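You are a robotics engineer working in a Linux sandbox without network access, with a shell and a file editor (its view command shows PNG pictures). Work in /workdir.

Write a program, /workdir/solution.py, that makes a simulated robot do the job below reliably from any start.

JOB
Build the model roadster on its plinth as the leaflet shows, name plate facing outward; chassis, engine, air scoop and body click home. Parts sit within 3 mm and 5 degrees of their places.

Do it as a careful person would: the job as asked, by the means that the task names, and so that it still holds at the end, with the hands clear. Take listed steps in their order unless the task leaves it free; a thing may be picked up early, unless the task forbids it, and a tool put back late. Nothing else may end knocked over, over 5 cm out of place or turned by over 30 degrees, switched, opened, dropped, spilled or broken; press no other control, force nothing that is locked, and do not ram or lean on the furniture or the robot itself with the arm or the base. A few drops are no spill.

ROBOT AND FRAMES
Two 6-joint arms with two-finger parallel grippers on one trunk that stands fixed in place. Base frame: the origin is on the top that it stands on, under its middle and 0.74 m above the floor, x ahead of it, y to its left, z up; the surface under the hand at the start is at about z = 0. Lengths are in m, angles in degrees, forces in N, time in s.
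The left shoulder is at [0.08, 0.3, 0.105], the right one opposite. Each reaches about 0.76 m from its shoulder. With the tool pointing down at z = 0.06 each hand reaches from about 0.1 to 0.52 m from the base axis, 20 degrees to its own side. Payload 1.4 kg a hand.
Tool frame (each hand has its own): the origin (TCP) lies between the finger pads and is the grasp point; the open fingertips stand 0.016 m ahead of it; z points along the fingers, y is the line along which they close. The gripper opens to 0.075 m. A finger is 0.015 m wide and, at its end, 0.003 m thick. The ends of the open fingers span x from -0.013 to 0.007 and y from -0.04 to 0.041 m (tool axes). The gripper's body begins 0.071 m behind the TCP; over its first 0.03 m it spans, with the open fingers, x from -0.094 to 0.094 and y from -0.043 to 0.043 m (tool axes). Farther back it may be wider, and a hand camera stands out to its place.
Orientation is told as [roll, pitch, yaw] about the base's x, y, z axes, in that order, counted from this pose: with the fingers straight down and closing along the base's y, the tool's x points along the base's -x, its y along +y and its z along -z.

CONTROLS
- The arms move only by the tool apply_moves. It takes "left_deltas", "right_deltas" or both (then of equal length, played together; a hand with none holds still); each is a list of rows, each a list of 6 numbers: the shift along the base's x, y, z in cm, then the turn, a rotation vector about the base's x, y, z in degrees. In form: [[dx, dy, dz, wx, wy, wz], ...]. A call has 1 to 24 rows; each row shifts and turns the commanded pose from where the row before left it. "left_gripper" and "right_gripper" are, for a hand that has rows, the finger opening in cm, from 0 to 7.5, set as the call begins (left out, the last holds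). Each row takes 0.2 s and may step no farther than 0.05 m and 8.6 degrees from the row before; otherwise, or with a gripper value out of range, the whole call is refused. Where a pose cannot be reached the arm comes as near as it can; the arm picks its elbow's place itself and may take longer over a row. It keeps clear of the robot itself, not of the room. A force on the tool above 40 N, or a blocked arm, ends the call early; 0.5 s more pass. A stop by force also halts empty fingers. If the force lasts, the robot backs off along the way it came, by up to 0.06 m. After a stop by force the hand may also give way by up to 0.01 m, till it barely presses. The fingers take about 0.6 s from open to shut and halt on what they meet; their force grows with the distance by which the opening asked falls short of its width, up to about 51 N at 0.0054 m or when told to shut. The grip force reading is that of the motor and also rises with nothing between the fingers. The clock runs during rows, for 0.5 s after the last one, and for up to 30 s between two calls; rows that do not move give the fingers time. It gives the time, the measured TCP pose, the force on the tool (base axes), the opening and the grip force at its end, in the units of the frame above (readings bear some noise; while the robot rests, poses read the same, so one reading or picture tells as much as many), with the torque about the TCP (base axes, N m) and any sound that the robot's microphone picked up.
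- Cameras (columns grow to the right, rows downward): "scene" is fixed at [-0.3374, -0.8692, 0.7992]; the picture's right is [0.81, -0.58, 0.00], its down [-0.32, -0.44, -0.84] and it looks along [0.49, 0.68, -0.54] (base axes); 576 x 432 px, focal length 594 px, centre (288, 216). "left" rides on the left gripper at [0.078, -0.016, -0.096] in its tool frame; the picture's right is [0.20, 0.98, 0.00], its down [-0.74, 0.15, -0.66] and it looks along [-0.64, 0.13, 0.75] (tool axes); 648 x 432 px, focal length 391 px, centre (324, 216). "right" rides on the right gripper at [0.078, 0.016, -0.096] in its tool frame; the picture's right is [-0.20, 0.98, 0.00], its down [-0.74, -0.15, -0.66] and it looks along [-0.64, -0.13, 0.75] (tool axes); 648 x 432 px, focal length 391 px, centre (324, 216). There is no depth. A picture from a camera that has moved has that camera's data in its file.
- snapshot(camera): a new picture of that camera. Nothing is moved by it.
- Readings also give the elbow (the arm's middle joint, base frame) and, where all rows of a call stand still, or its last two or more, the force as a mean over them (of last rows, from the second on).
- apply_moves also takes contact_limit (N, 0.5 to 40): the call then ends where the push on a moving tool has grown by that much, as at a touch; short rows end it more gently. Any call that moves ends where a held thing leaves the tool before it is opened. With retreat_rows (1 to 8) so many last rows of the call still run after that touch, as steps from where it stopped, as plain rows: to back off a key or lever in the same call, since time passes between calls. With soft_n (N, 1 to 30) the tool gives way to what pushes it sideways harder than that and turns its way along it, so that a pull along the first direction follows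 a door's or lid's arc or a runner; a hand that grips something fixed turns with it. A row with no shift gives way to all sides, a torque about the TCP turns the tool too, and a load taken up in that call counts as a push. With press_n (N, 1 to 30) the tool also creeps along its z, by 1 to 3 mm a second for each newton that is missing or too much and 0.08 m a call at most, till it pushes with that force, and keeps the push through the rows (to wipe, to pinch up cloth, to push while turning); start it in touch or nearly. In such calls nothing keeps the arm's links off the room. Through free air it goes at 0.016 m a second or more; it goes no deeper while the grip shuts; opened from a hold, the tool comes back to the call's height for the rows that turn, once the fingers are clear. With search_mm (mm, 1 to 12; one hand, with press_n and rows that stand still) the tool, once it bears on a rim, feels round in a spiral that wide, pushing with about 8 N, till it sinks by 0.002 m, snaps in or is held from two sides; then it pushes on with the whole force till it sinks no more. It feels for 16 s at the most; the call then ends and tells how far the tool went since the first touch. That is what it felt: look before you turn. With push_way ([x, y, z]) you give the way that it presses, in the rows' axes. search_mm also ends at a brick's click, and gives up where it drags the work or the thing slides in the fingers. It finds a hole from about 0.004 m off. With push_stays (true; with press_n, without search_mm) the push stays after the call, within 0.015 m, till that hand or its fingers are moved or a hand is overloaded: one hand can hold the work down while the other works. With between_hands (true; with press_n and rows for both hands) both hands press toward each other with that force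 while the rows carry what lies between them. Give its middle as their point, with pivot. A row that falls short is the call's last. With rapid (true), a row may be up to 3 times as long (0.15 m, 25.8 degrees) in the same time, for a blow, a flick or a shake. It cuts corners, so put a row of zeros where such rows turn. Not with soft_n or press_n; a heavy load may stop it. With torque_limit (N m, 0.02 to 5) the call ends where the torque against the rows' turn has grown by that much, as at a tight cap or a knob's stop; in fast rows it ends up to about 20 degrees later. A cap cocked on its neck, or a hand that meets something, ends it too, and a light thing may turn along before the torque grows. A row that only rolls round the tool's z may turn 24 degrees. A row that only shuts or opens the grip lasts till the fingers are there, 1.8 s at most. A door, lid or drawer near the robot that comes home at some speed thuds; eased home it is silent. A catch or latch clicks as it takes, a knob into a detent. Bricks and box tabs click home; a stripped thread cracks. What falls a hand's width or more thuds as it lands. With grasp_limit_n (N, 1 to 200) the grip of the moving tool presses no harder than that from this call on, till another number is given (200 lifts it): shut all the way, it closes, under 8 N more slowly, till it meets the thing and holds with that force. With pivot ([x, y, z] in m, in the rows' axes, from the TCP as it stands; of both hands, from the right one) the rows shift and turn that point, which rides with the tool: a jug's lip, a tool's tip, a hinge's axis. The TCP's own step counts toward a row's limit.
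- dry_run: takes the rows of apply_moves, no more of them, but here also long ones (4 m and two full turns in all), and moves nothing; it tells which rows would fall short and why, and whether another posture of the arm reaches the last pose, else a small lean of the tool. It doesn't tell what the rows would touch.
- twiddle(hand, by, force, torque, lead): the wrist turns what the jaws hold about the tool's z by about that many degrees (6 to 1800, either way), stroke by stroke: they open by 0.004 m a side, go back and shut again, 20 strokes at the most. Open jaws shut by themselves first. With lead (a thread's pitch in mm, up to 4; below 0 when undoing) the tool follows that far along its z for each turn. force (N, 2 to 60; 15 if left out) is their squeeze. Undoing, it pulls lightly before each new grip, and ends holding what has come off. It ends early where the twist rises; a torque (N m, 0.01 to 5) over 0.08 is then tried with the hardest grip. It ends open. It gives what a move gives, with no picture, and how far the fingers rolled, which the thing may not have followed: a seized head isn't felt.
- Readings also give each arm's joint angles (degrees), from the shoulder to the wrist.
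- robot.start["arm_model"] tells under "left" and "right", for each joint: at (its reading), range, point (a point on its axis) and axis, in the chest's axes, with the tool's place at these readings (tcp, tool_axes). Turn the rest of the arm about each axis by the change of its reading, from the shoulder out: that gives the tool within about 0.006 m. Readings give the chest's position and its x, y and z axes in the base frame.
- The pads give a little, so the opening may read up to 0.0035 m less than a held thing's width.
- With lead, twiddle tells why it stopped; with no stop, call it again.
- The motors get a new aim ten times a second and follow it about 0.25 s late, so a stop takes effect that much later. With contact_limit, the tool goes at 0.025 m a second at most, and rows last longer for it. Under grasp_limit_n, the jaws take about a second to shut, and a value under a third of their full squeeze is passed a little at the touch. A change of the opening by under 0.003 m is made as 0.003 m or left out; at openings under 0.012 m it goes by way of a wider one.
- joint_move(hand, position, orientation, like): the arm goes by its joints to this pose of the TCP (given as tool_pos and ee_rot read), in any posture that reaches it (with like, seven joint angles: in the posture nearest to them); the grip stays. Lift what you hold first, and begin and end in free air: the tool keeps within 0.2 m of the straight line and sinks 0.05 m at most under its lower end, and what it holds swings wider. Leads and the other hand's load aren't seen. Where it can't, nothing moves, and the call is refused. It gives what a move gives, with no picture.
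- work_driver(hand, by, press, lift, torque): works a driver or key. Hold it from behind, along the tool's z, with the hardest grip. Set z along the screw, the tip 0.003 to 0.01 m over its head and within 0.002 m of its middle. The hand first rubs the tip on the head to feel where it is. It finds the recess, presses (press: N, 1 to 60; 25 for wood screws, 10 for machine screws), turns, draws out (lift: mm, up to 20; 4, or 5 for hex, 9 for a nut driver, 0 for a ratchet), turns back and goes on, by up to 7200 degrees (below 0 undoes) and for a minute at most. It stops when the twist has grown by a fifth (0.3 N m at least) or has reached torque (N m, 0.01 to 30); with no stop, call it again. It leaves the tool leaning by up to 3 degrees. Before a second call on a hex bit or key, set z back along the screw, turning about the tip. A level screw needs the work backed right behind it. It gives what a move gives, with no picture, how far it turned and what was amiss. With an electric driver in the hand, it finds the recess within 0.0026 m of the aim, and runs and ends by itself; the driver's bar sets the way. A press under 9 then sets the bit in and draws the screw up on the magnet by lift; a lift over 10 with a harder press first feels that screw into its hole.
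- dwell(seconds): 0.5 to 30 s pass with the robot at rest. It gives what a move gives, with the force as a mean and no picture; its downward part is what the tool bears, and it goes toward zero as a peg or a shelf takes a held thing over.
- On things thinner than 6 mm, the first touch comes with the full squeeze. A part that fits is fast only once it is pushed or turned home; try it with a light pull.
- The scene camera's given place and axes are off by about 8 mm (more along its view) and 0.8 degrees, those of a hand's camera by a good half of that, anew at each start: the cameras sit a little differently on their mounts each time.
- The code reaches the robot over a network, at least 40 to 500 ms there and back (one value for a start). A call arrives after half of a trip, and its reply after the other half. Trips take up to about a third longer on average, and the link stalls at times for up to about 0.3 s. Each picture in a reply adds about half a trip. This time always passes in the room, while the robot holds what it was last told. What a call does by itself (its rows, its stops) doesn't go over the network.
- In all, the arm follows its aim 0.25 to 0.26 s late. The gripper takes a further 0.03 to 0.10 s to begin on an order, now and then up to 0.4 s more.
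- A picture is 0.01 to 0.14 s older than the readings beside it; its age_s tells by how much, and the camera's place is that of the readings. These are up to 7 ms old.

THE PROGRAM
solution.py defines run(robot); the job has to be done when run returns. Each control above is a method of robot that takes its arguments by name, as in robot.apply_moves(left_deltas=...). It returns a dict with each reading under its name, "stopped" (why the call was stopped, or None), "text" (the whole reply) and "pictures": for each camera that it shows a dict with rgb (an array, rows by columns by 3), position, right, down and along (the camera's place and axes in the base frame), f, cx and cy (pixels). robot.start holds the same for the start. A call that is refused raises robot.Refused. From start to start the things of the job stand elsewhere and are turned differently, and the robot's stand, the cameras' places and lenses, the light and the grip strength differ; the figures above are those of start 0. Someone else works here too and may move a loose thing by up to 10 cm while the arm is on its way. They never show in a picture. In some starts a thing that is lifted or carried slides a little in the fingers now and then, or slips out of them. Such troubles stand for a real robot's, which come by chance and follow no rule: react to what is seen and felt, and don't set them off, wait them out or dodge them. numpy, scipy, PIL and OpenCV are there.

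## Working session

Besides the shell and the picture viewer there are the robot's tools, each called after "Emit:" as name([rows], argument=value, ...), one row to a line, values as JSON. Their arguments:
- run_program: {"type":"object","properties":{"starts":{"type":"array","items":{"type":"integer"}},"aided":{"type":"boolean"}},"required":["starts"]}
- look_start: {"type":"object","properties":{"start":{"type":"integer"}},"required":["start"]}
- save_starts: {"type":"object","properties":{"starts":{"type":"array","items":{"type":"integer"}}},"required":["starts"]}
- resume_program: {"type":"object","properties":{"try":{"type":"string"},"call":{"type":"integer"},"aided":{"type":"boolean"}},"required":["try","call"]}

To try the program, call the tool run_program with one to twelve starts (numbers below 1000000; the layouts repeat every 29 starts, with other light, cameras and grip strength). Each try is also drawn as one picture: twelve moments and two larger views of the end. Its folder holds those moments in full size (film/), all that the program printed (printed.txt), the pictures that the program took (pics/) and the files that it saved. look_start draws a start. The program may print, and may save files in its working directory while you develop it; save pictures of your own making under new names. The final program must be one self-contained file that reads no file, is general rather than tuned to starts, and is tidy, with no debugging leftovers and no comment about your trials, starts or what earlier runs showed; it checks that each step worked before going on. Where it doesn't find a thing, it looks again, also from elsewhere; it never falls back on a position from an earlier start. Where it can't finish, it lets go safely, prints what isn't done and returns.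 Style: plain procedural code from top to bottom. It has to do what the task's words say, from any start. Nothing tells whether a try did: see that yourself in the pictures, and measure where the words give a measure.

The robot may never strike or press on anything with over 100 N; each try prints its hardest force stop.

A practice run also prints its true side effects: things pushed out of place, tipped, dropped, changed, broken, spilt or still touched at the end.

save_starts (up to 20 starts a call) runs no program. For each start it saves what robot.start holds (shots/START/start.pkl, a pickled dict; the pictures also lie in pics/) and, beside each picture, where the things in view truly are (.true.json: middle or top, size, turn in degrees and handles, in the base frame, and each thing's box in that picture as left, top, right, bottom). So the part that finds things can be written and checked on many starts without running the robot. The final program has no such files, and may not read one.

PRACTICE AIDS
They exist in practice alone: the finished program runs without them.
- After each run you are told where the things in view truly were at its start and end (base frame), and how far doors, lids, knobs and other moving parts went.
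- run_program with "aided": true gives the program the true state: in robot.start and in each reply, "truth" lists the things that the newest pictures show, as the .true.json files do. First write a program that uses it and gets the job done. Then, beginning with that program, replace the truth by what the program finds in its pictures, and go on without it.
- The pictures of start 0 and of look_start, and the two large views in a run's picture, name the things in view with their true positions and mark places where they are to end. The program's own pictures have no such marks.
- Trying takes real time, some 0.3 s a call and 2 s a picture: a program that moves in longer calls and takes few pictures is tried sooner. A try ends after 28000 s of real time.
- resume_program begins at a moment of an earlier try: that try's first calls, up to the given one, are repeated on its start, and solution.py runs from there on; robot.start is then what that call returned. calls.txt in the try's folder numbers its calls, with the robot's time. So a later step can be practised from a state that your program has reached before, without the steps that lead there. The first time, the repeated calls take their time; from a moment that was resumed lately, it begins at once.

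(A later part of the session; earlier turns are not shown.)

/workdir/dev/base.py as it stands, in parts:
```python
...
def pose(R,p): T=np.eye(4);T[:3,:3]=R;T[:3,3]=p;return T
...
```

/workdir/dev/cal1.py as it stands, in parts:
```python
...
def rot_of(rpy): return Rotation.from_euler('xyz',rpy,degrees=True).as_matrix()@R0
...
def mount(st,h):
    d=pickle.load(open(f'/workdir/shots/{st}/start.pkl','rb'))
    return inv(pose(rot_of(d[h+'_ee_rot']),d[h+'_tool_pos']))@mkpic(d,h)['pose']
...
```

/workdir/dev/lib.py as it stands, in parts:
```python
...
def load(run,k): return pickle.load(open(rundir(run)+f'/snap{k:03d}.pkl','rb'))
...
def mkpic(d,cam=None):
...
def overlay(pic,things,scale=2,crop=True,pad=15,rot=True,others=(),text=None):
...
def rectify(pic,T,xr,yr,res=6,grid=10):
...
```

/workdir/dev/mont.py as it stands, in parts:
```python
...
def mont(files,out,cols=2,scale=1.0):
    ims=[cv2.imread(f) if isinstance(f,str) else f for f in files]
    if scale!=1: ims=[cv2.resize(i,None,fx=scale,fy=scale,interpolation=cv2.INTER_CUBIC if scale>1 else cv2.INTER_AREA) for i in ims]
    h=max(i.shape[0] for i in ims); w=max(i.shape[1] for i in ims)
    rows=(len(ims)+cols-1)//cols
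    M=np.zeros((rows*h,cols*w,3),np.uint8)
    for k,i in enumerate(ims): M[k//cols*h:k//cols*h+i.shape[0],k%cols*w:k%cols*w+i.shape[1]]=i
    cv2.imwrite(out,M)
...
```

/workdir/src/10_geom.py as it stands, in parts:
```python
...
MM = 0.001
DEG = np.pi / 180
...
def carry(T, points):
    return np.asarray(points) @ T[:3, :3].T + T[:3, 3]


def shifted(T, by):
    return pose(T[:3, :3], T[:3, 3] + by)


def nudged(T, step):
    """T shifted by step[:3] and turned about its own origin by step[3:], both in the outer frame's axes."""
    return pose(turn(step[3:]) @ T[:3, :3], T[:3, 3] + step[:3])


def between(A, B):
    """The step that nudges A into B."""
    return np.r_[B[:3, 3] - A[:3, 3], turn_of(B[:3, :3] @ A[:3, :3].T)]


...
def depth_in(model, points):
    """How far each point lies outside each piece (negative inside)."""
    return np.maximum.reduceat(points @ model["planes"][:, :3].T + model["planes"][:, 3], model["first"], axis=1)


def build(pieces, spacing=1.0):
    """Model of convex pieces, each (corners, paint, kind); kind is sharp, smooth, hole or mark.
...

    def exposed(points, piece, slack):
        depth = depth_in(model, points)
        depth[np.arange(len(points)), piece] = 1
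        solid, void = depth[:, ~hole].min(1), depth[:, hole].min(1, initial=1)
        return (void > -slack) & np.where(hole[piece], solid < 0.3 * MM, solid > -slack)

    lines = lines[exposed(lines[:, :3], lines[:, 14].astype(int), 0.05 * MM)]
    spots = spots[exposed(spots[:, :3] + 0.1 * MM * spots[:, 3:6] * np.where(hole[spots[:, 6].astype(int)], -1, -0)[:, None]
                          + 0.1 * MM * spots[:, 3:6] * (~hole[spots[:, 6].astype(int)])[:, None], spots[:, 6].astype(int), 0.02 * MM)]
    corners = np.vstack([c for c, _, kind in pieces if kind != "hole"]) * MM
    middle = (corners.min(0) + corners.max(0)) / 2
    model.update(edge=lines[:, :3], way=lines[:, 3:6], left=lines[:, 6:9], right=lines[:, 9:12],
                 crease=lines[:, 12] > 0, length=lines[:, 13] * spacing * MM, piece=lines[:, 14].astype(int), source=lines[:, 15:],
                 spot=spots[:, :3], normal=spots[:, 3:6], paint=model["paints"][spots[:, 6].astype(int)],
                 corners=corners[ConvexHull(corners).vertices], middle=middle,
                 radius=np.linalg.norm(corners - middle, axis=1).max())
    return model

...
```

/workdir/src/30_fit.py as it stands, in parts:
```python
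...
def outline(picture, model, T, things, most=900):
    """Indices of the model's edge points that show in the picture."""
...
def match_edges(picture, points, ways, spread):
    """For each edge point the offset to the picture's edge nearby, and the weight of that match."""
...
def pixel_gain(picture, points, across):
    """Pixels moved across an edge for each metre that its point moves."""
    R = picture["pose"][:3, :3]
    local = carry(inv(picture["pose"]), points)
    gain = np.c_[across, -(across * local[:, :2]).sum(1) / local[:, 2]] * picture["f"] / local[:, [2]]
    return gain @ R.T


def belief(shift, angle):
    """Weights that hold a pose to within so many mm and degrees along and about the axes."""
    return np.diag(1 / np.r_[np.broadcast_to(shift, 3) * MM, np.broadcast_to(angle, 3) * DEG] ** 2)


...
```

View /tmp/m.png

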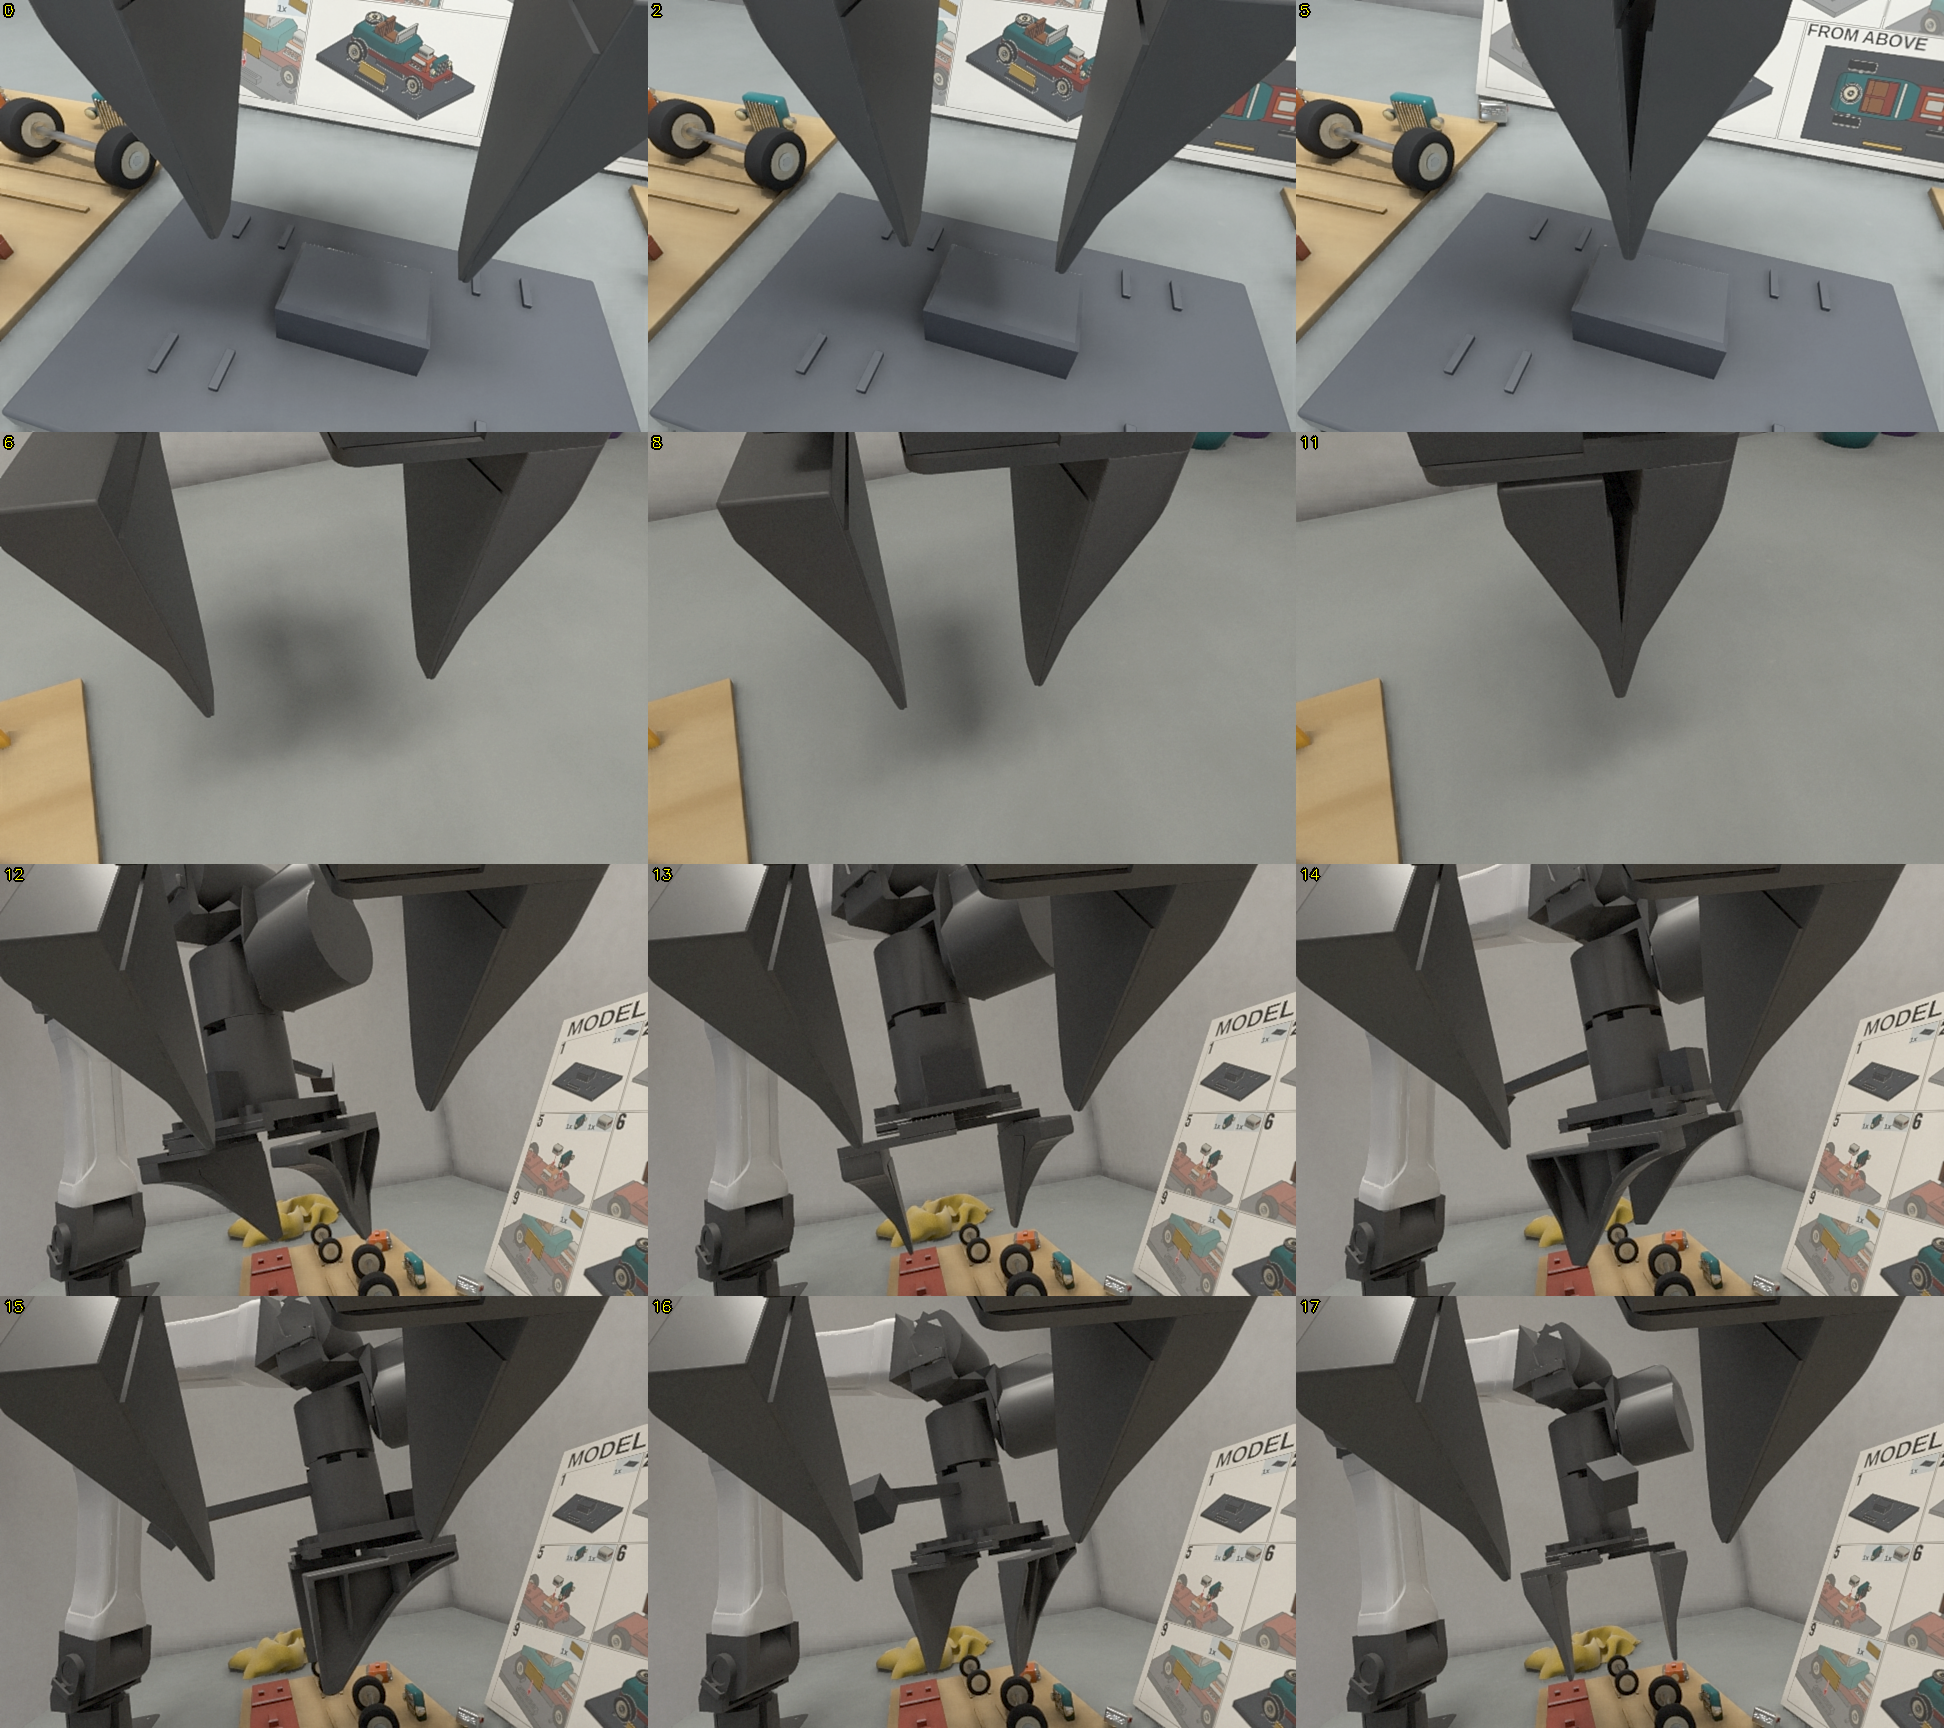

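```bash
cd /workdir/dev; cat > f1.py <<'E'
from shapefit import *
from cal1 import rot_of,mount
L=[]
for k,ax in ((15,'xz'),(21,'xz'),(13,'yz'),(17,'yz')):
    d=load('008',k);pic=mkpic(d);T=pose(rot_of(d['left_ee_rot']),d['left_tool_pos'])
    if ax=='xz': F=T@pose(np.c_[[-1,0,0],[0,0,-1],[0,-1,0]],[0,-d['left_opening']/2,0]);xr=(-100,130)
    else: F=T@pose(np.c_[[0,1,0],[0,0,-1],[-1,0,0]]);xr=(-115,115)
    L.append(rectify(pic,F,xr,(-40,190),4))
mont(L,'/tmp/m.png',2)
E
python3 f1.py
```

```text
(no output)
```

View /tmp/m.png

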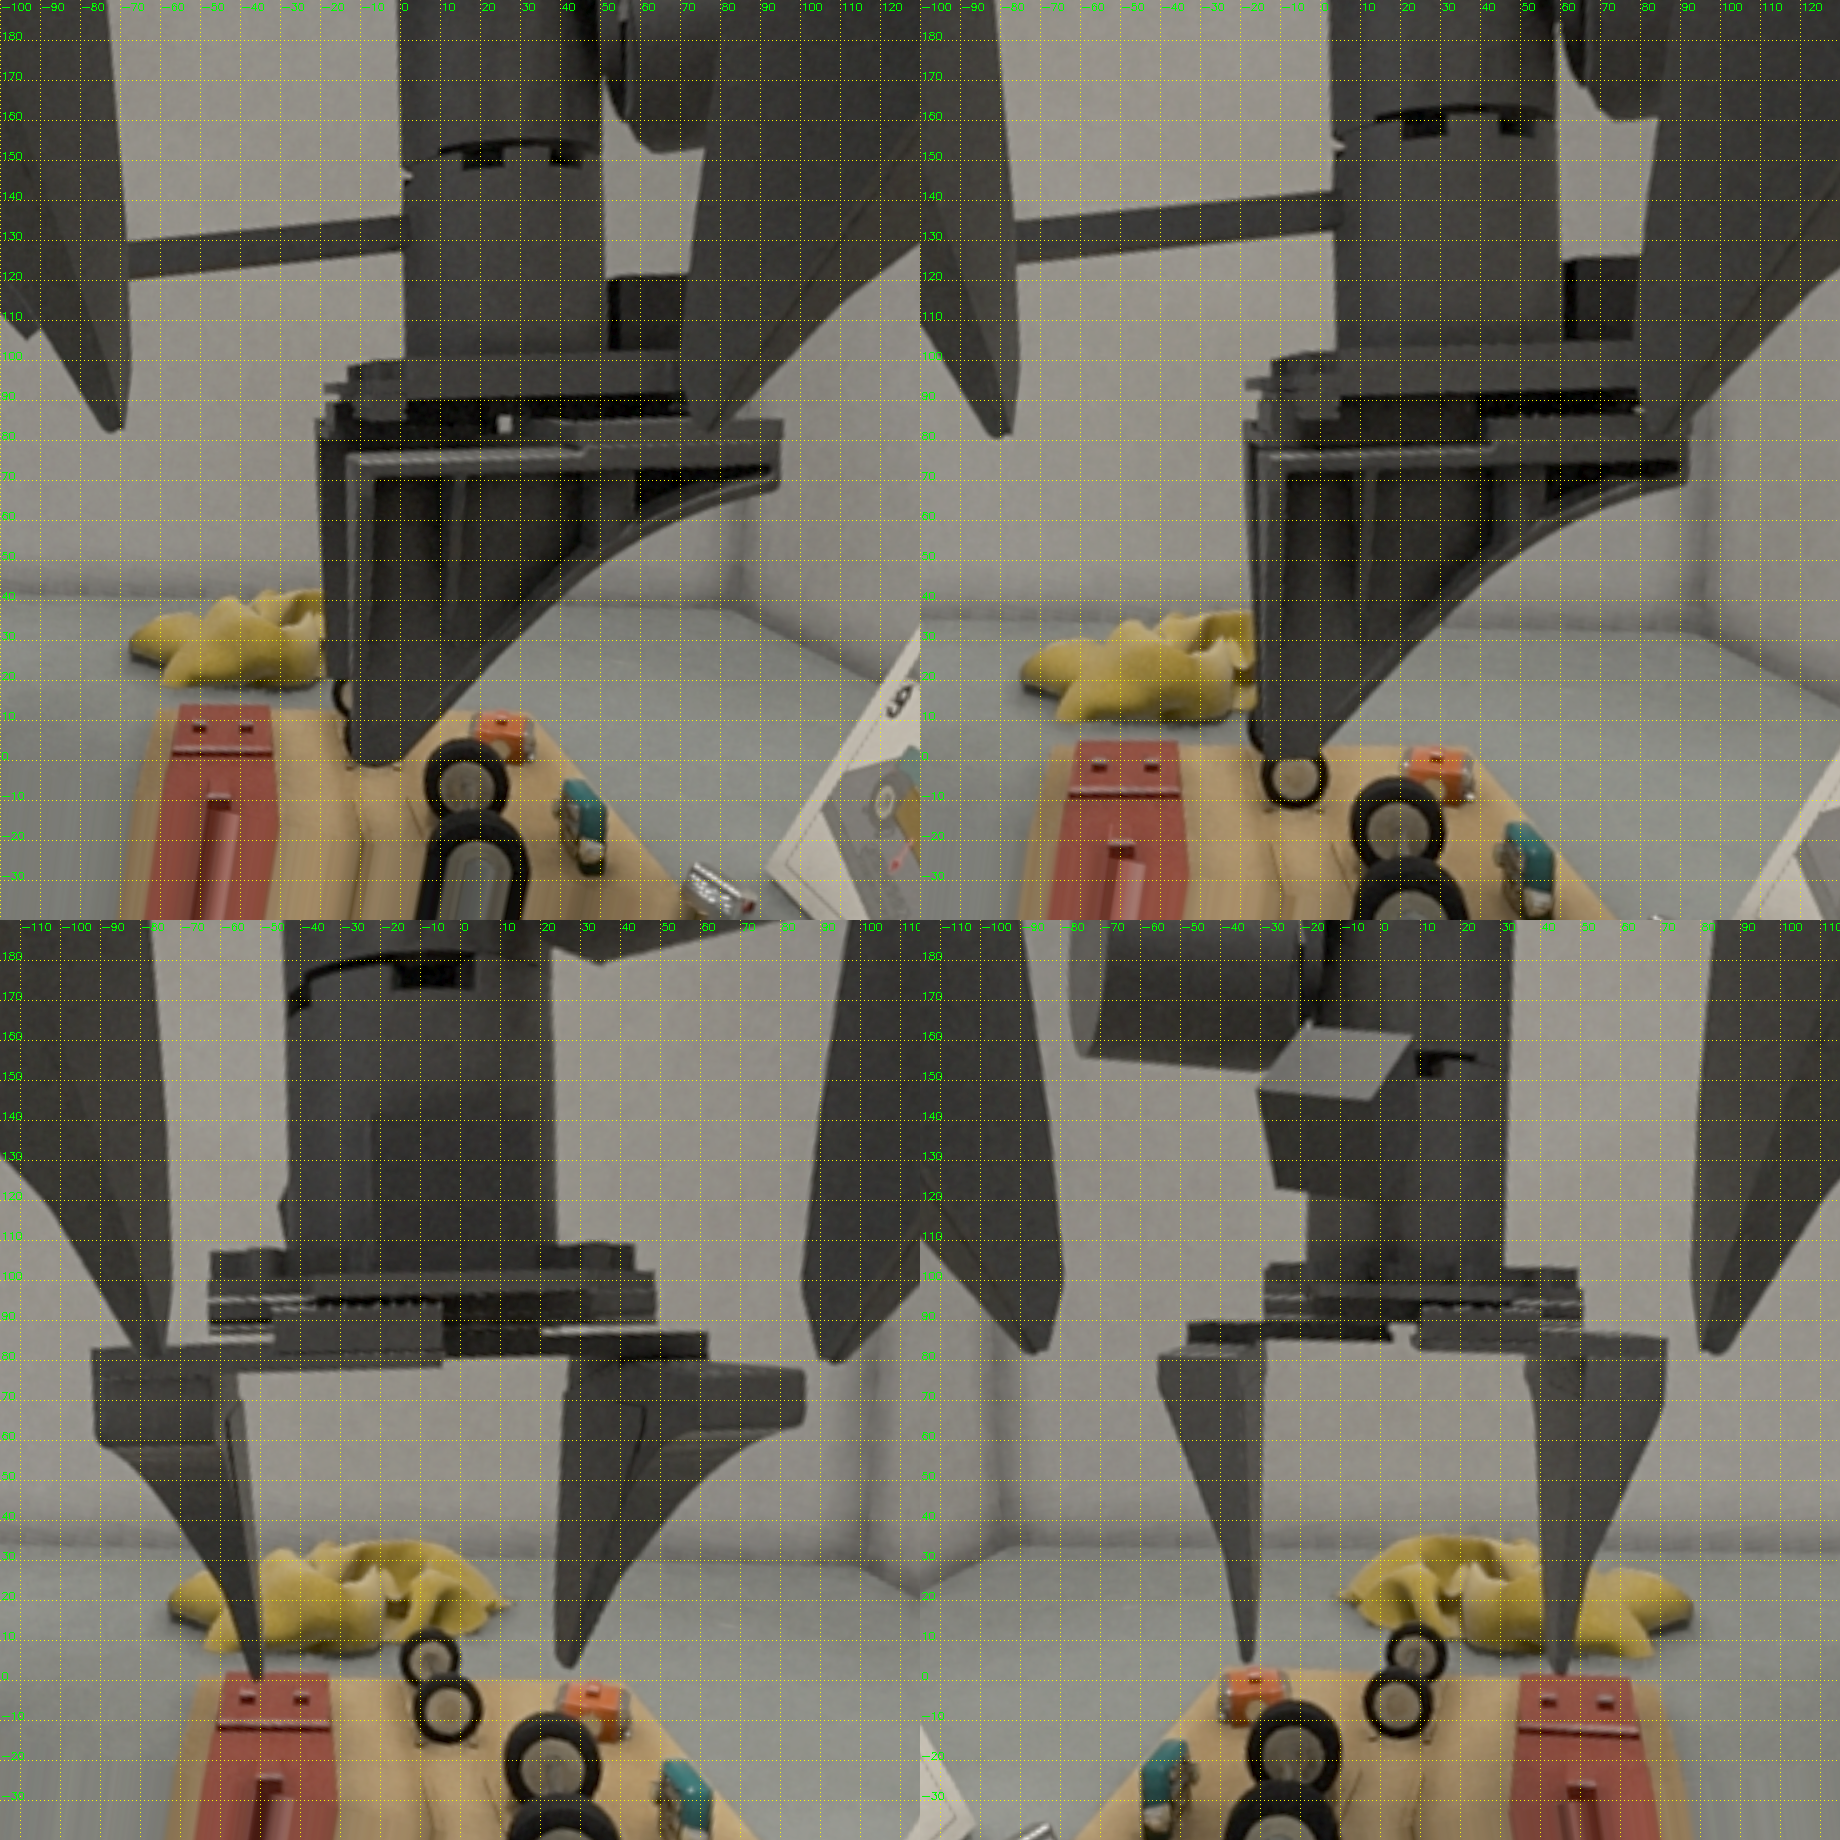

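```bash
cd /workdir; python3 - <<'E'
s=open('src/10_geom.py').read()
a=s.index("    def exposed(");b=s.index("    corners = np.vstack([c for c, _, kind in pieces if kind != \"hole\"])")
s=s[:a]+'''    def exposed(points, piece, slack):
        depth = depth_in(model, points)
        depth[np.arange(len(points)), piece] = 1
        solid, void = depth[:, ~hole].min(1), depth[:, hole].min(1, initial=1)
        return np.where(hole[piece], solid < 0.3 * MM, solid > slack) & (void > slack)

    piece = lines[:, 14].astype(int)
    seamless = np.array([kind == "smooth" for _, _, kind in pieces])[piece]
    lines = lines[exposed(lines[:, :3], piece, np.where(seamless, 0.05 * MM, -0.05 * MM))]
    spots = spots[exposed(spots[:, :3], spots[:, 6].astype(int), 0.02 * MM)]
'''+s[b:]
open('src/10_geom.py','w').write(s)
E
cd dev; cat > f2.py <<'E'
from shapefit import *
from cal1 import rot_of,mount
Z=[16,14,6,-6,-14,-24,-34,-44,-52]
p={}
for k,(xn,xb,tn,tb,yi) in enumerate(zip([4.5,6.3,6.7,7.2,7.5,8,8.3,8.6,9],[-2.5,-6,-14,-25,-32,-42,-55,-73,-94],[2,3,4.5,7,9,14,19,24,28],[2,3,4,5,7,9,12,16,20],[0]*9)):
    p.update({f'xn{k}':xn,f'xb{k}':xb,f'tn{k}':tn,f'tb{k}':tb})
p['lean']=0
def make(p,side):
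    S=[np.array([(p[f'xn{k}'],p['lean']*(16-z)/68,z),(p[f'xb{k}'],p['lean']*(16-z)/68,z),(p[f'xn{k}'],p[f'tn{k}'],z),(p[f'xb{k}'],p[f'tb{k}'],z)])*[1,side,1] for k,z in enumerate(Z)]
    return [(np.vstack([a,b]),'black','smooth') for a,b in zip(S,S[1:])]
groups=[]
for h,ks in(('left',range(6)),('right',range(6,12))):
    X=mount(24,h);V=[]
    for k in ks:
        d=load('008',k);pic=mkpic(d);pic['pose']=X;pic['free'][:]=False;pic['free'][3:330,3:-3]=True;V.append((pic,d[h+'_opening']))
    groups.append(dict(V=V,T=np.eye(4),W=belief(10,.6)))
for k in range(12,24):
    d=load('008',k);pic=mkpic(d)
    pic['free'][:]=False;pic['free'][3:-3,3:-3]=True
    m=np.zeros((432,648),np.uint8)
    for q in [[(210,178),(224,178),(250,250),(255,432),(20,432),(60,340)],[(430,143),(445,143),(648,300),(648,432),(470,432)]]: cv2.fillPoly(m,[np.array(q)],1)
    pic['free']&=cv2.dilate(m,np.ones((9,9)))==0
    groups.append(dict(V=[(pic,d['left_opening'])],T=shifted(pose(rot_of(d['left_ee_rot']),d['left_tool_pos']),[-.008,0,.016]),W=belief(15,4)))
free=[k for k in p if k not in ('xn1','xb1')];p0=dict(p)
def fingers(Ms,w): return [(Ms[s],pose(p=[0,s*w/2,0])) for s in(1,-1)]
Ms={s:build(make(p,s),1.5) for s in(1,-1)}
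for g in groups:
    g['T0']=g['T'];best=None;pic,w=g['V'][0]
    for a in (-12,-6,0,6,12):
      for b in (-12,-6,0,6,12):
        T,s,_=fit(fingers(Ms,w),shifted(g['T'],pic['pose'][:3,:3]@[a*MM,b*MM,0]),[pic],(),g['W'],g['T0'],(6,3,1.5),200)
        if best is None or s>best[1]: best=(T,s)
    g['T']=best[0];print(best[1])
for sp in (4,3,3,2,2,2,1.5,1.5,1.2,1,1,1,1):
    Ms={s:build(make(p,s),1.5) for s in(1,-1)};dE={}
    for s,M in Ms.items():
        pcs=make(p,s);src=M['source'];a=src[:,0].astype(int);b=src[:,1].astype(int);t=src[:,2:];off=8*M['piece'];V0=np.vstack([c[0] for c in pcs]);dE[s]=[]
        for k in free:
            q=dict(p);q[k]+=.01;dV=(np.vstack([c[0] for c in make(q,s)])-V0)/.01*MM;dE[s].append(dV[off+a]*(1-t)+dV[off+b]*t)
        dE[s]=np.array(dE[s])
    n=len(free);N=n+6*len(groups);H=np.zeros((N,N));G_=np.zeros(N);H[:n,:n]=np.eye(n)/4;G_[:n]=[(p0[k]-p[k])/4 for k in free];sc=[]
    for j,g in enumerate(groups):
        T=g['T'];sl=slice(n+6*j,n+6*j+6);H[sl,sl]+=g['W'];G_[sl]+=g['W']@between(T,g['T0']);ws=[]
        for pic,w in g['V']:
            th=[(M,T@L) for M,L in fingers(Ms,w)]
            for s,(M,U) in zip((1,-1),th):
                i=outline(pic,M,U,th,2500)
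                if len(i)<3: continue
                P=carry(U,M['edge'][i]);o,wt,ac,_=match_edges(pic,P,M['way'][i]@U[:3,:3].T,sp);G=pixel_gain(pic,P,ac)
                J=np.zeros((len(i),N));J[:,sl]=np.c_[G,np.cross(P-T[:3,3],G)];J[:,:n]=np.einsum('kij,ij->ik',dE[s][:,i],G@U[:3,:3]);ws.append(wt.mean());wt=wt/5
                H+=J.T@(J*wt[:,None]);G_+=J.T@(wt*o)
        sc.append(np.mean(ws))
    st=1.2*np.linalg.solve(H,G_)
    for k,d in zip(free,st): p[k]+=d
    for j,g in enumerate(groups): g['T']=nudged(g['T'],st[n+6*j:n+6*j+6])
print(np.round(sc,2))
for k,z in enumerate(Z): print(z,[round(float(p[f'{a}{k}']),1) for a in('xn','xb','tn','tb')])
print(p['lean'],[between(np.eye(4),g['T'])/np.r_[[MM]*3,[DEG]*3] for g in groups[:2]])
mont([overlay(pic,[(M,g['T']@L) for M,L in fingers(Ms,w)],1.4,False) for g,j in ((groups[0],0),(groups[0],4),(groups[1],0),(groups[1],3),(groups[5],0),(groups[7],0)) for pic,w in [g['V'][j]]],'/tmp/m.png',2)
E
time python3 f2.py
```

```text
0.6583933334963445
0.5688469734221522
0.5663364360582537
0.6215898222167254
0.6849679369092669
0.7410465262035911
0.6407206609757662
0.6791525281894064
0.6379103324388448
0.711864777245725
0.7375331175874462
0.8330513173751105
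0.7029866177196138
0.6258507663345703
[0.71 0.72 0.58 0.69 0.64 0.75 0.64 0.59 0.57 0.71 0.7  0.74 0.63 0.73]
16 [6.8, -3.8, 2.8, 2.9]
14 [6.3, -6.0, 3.4, 2.1]
6 [7.0, -14.6, 4.5, 2.7]
-6 [6.8, -25.0, 6.7, 4.7]
-14 [7.2, -32.0, 8.5, 6.8]
-24 [7.1, -41.9, 13.0, 10.2]
-34 [7.1, -53.7, 17.1, 13.7]
-44 [7.3, -72.7, 21.2, 16.6]
-52 [6.5, -93.0, 25.1, 18.9]
2.3699841989085453 [array([  3.374,  -4.399, -12.671,   0.142,   0.051,   0.053]), array([-2.935, -0.17 ,  0.597,  0.027, -0.225,  0.172])]
real	0m11.519s
user	0m13.114s
sys	0m0.148s
```

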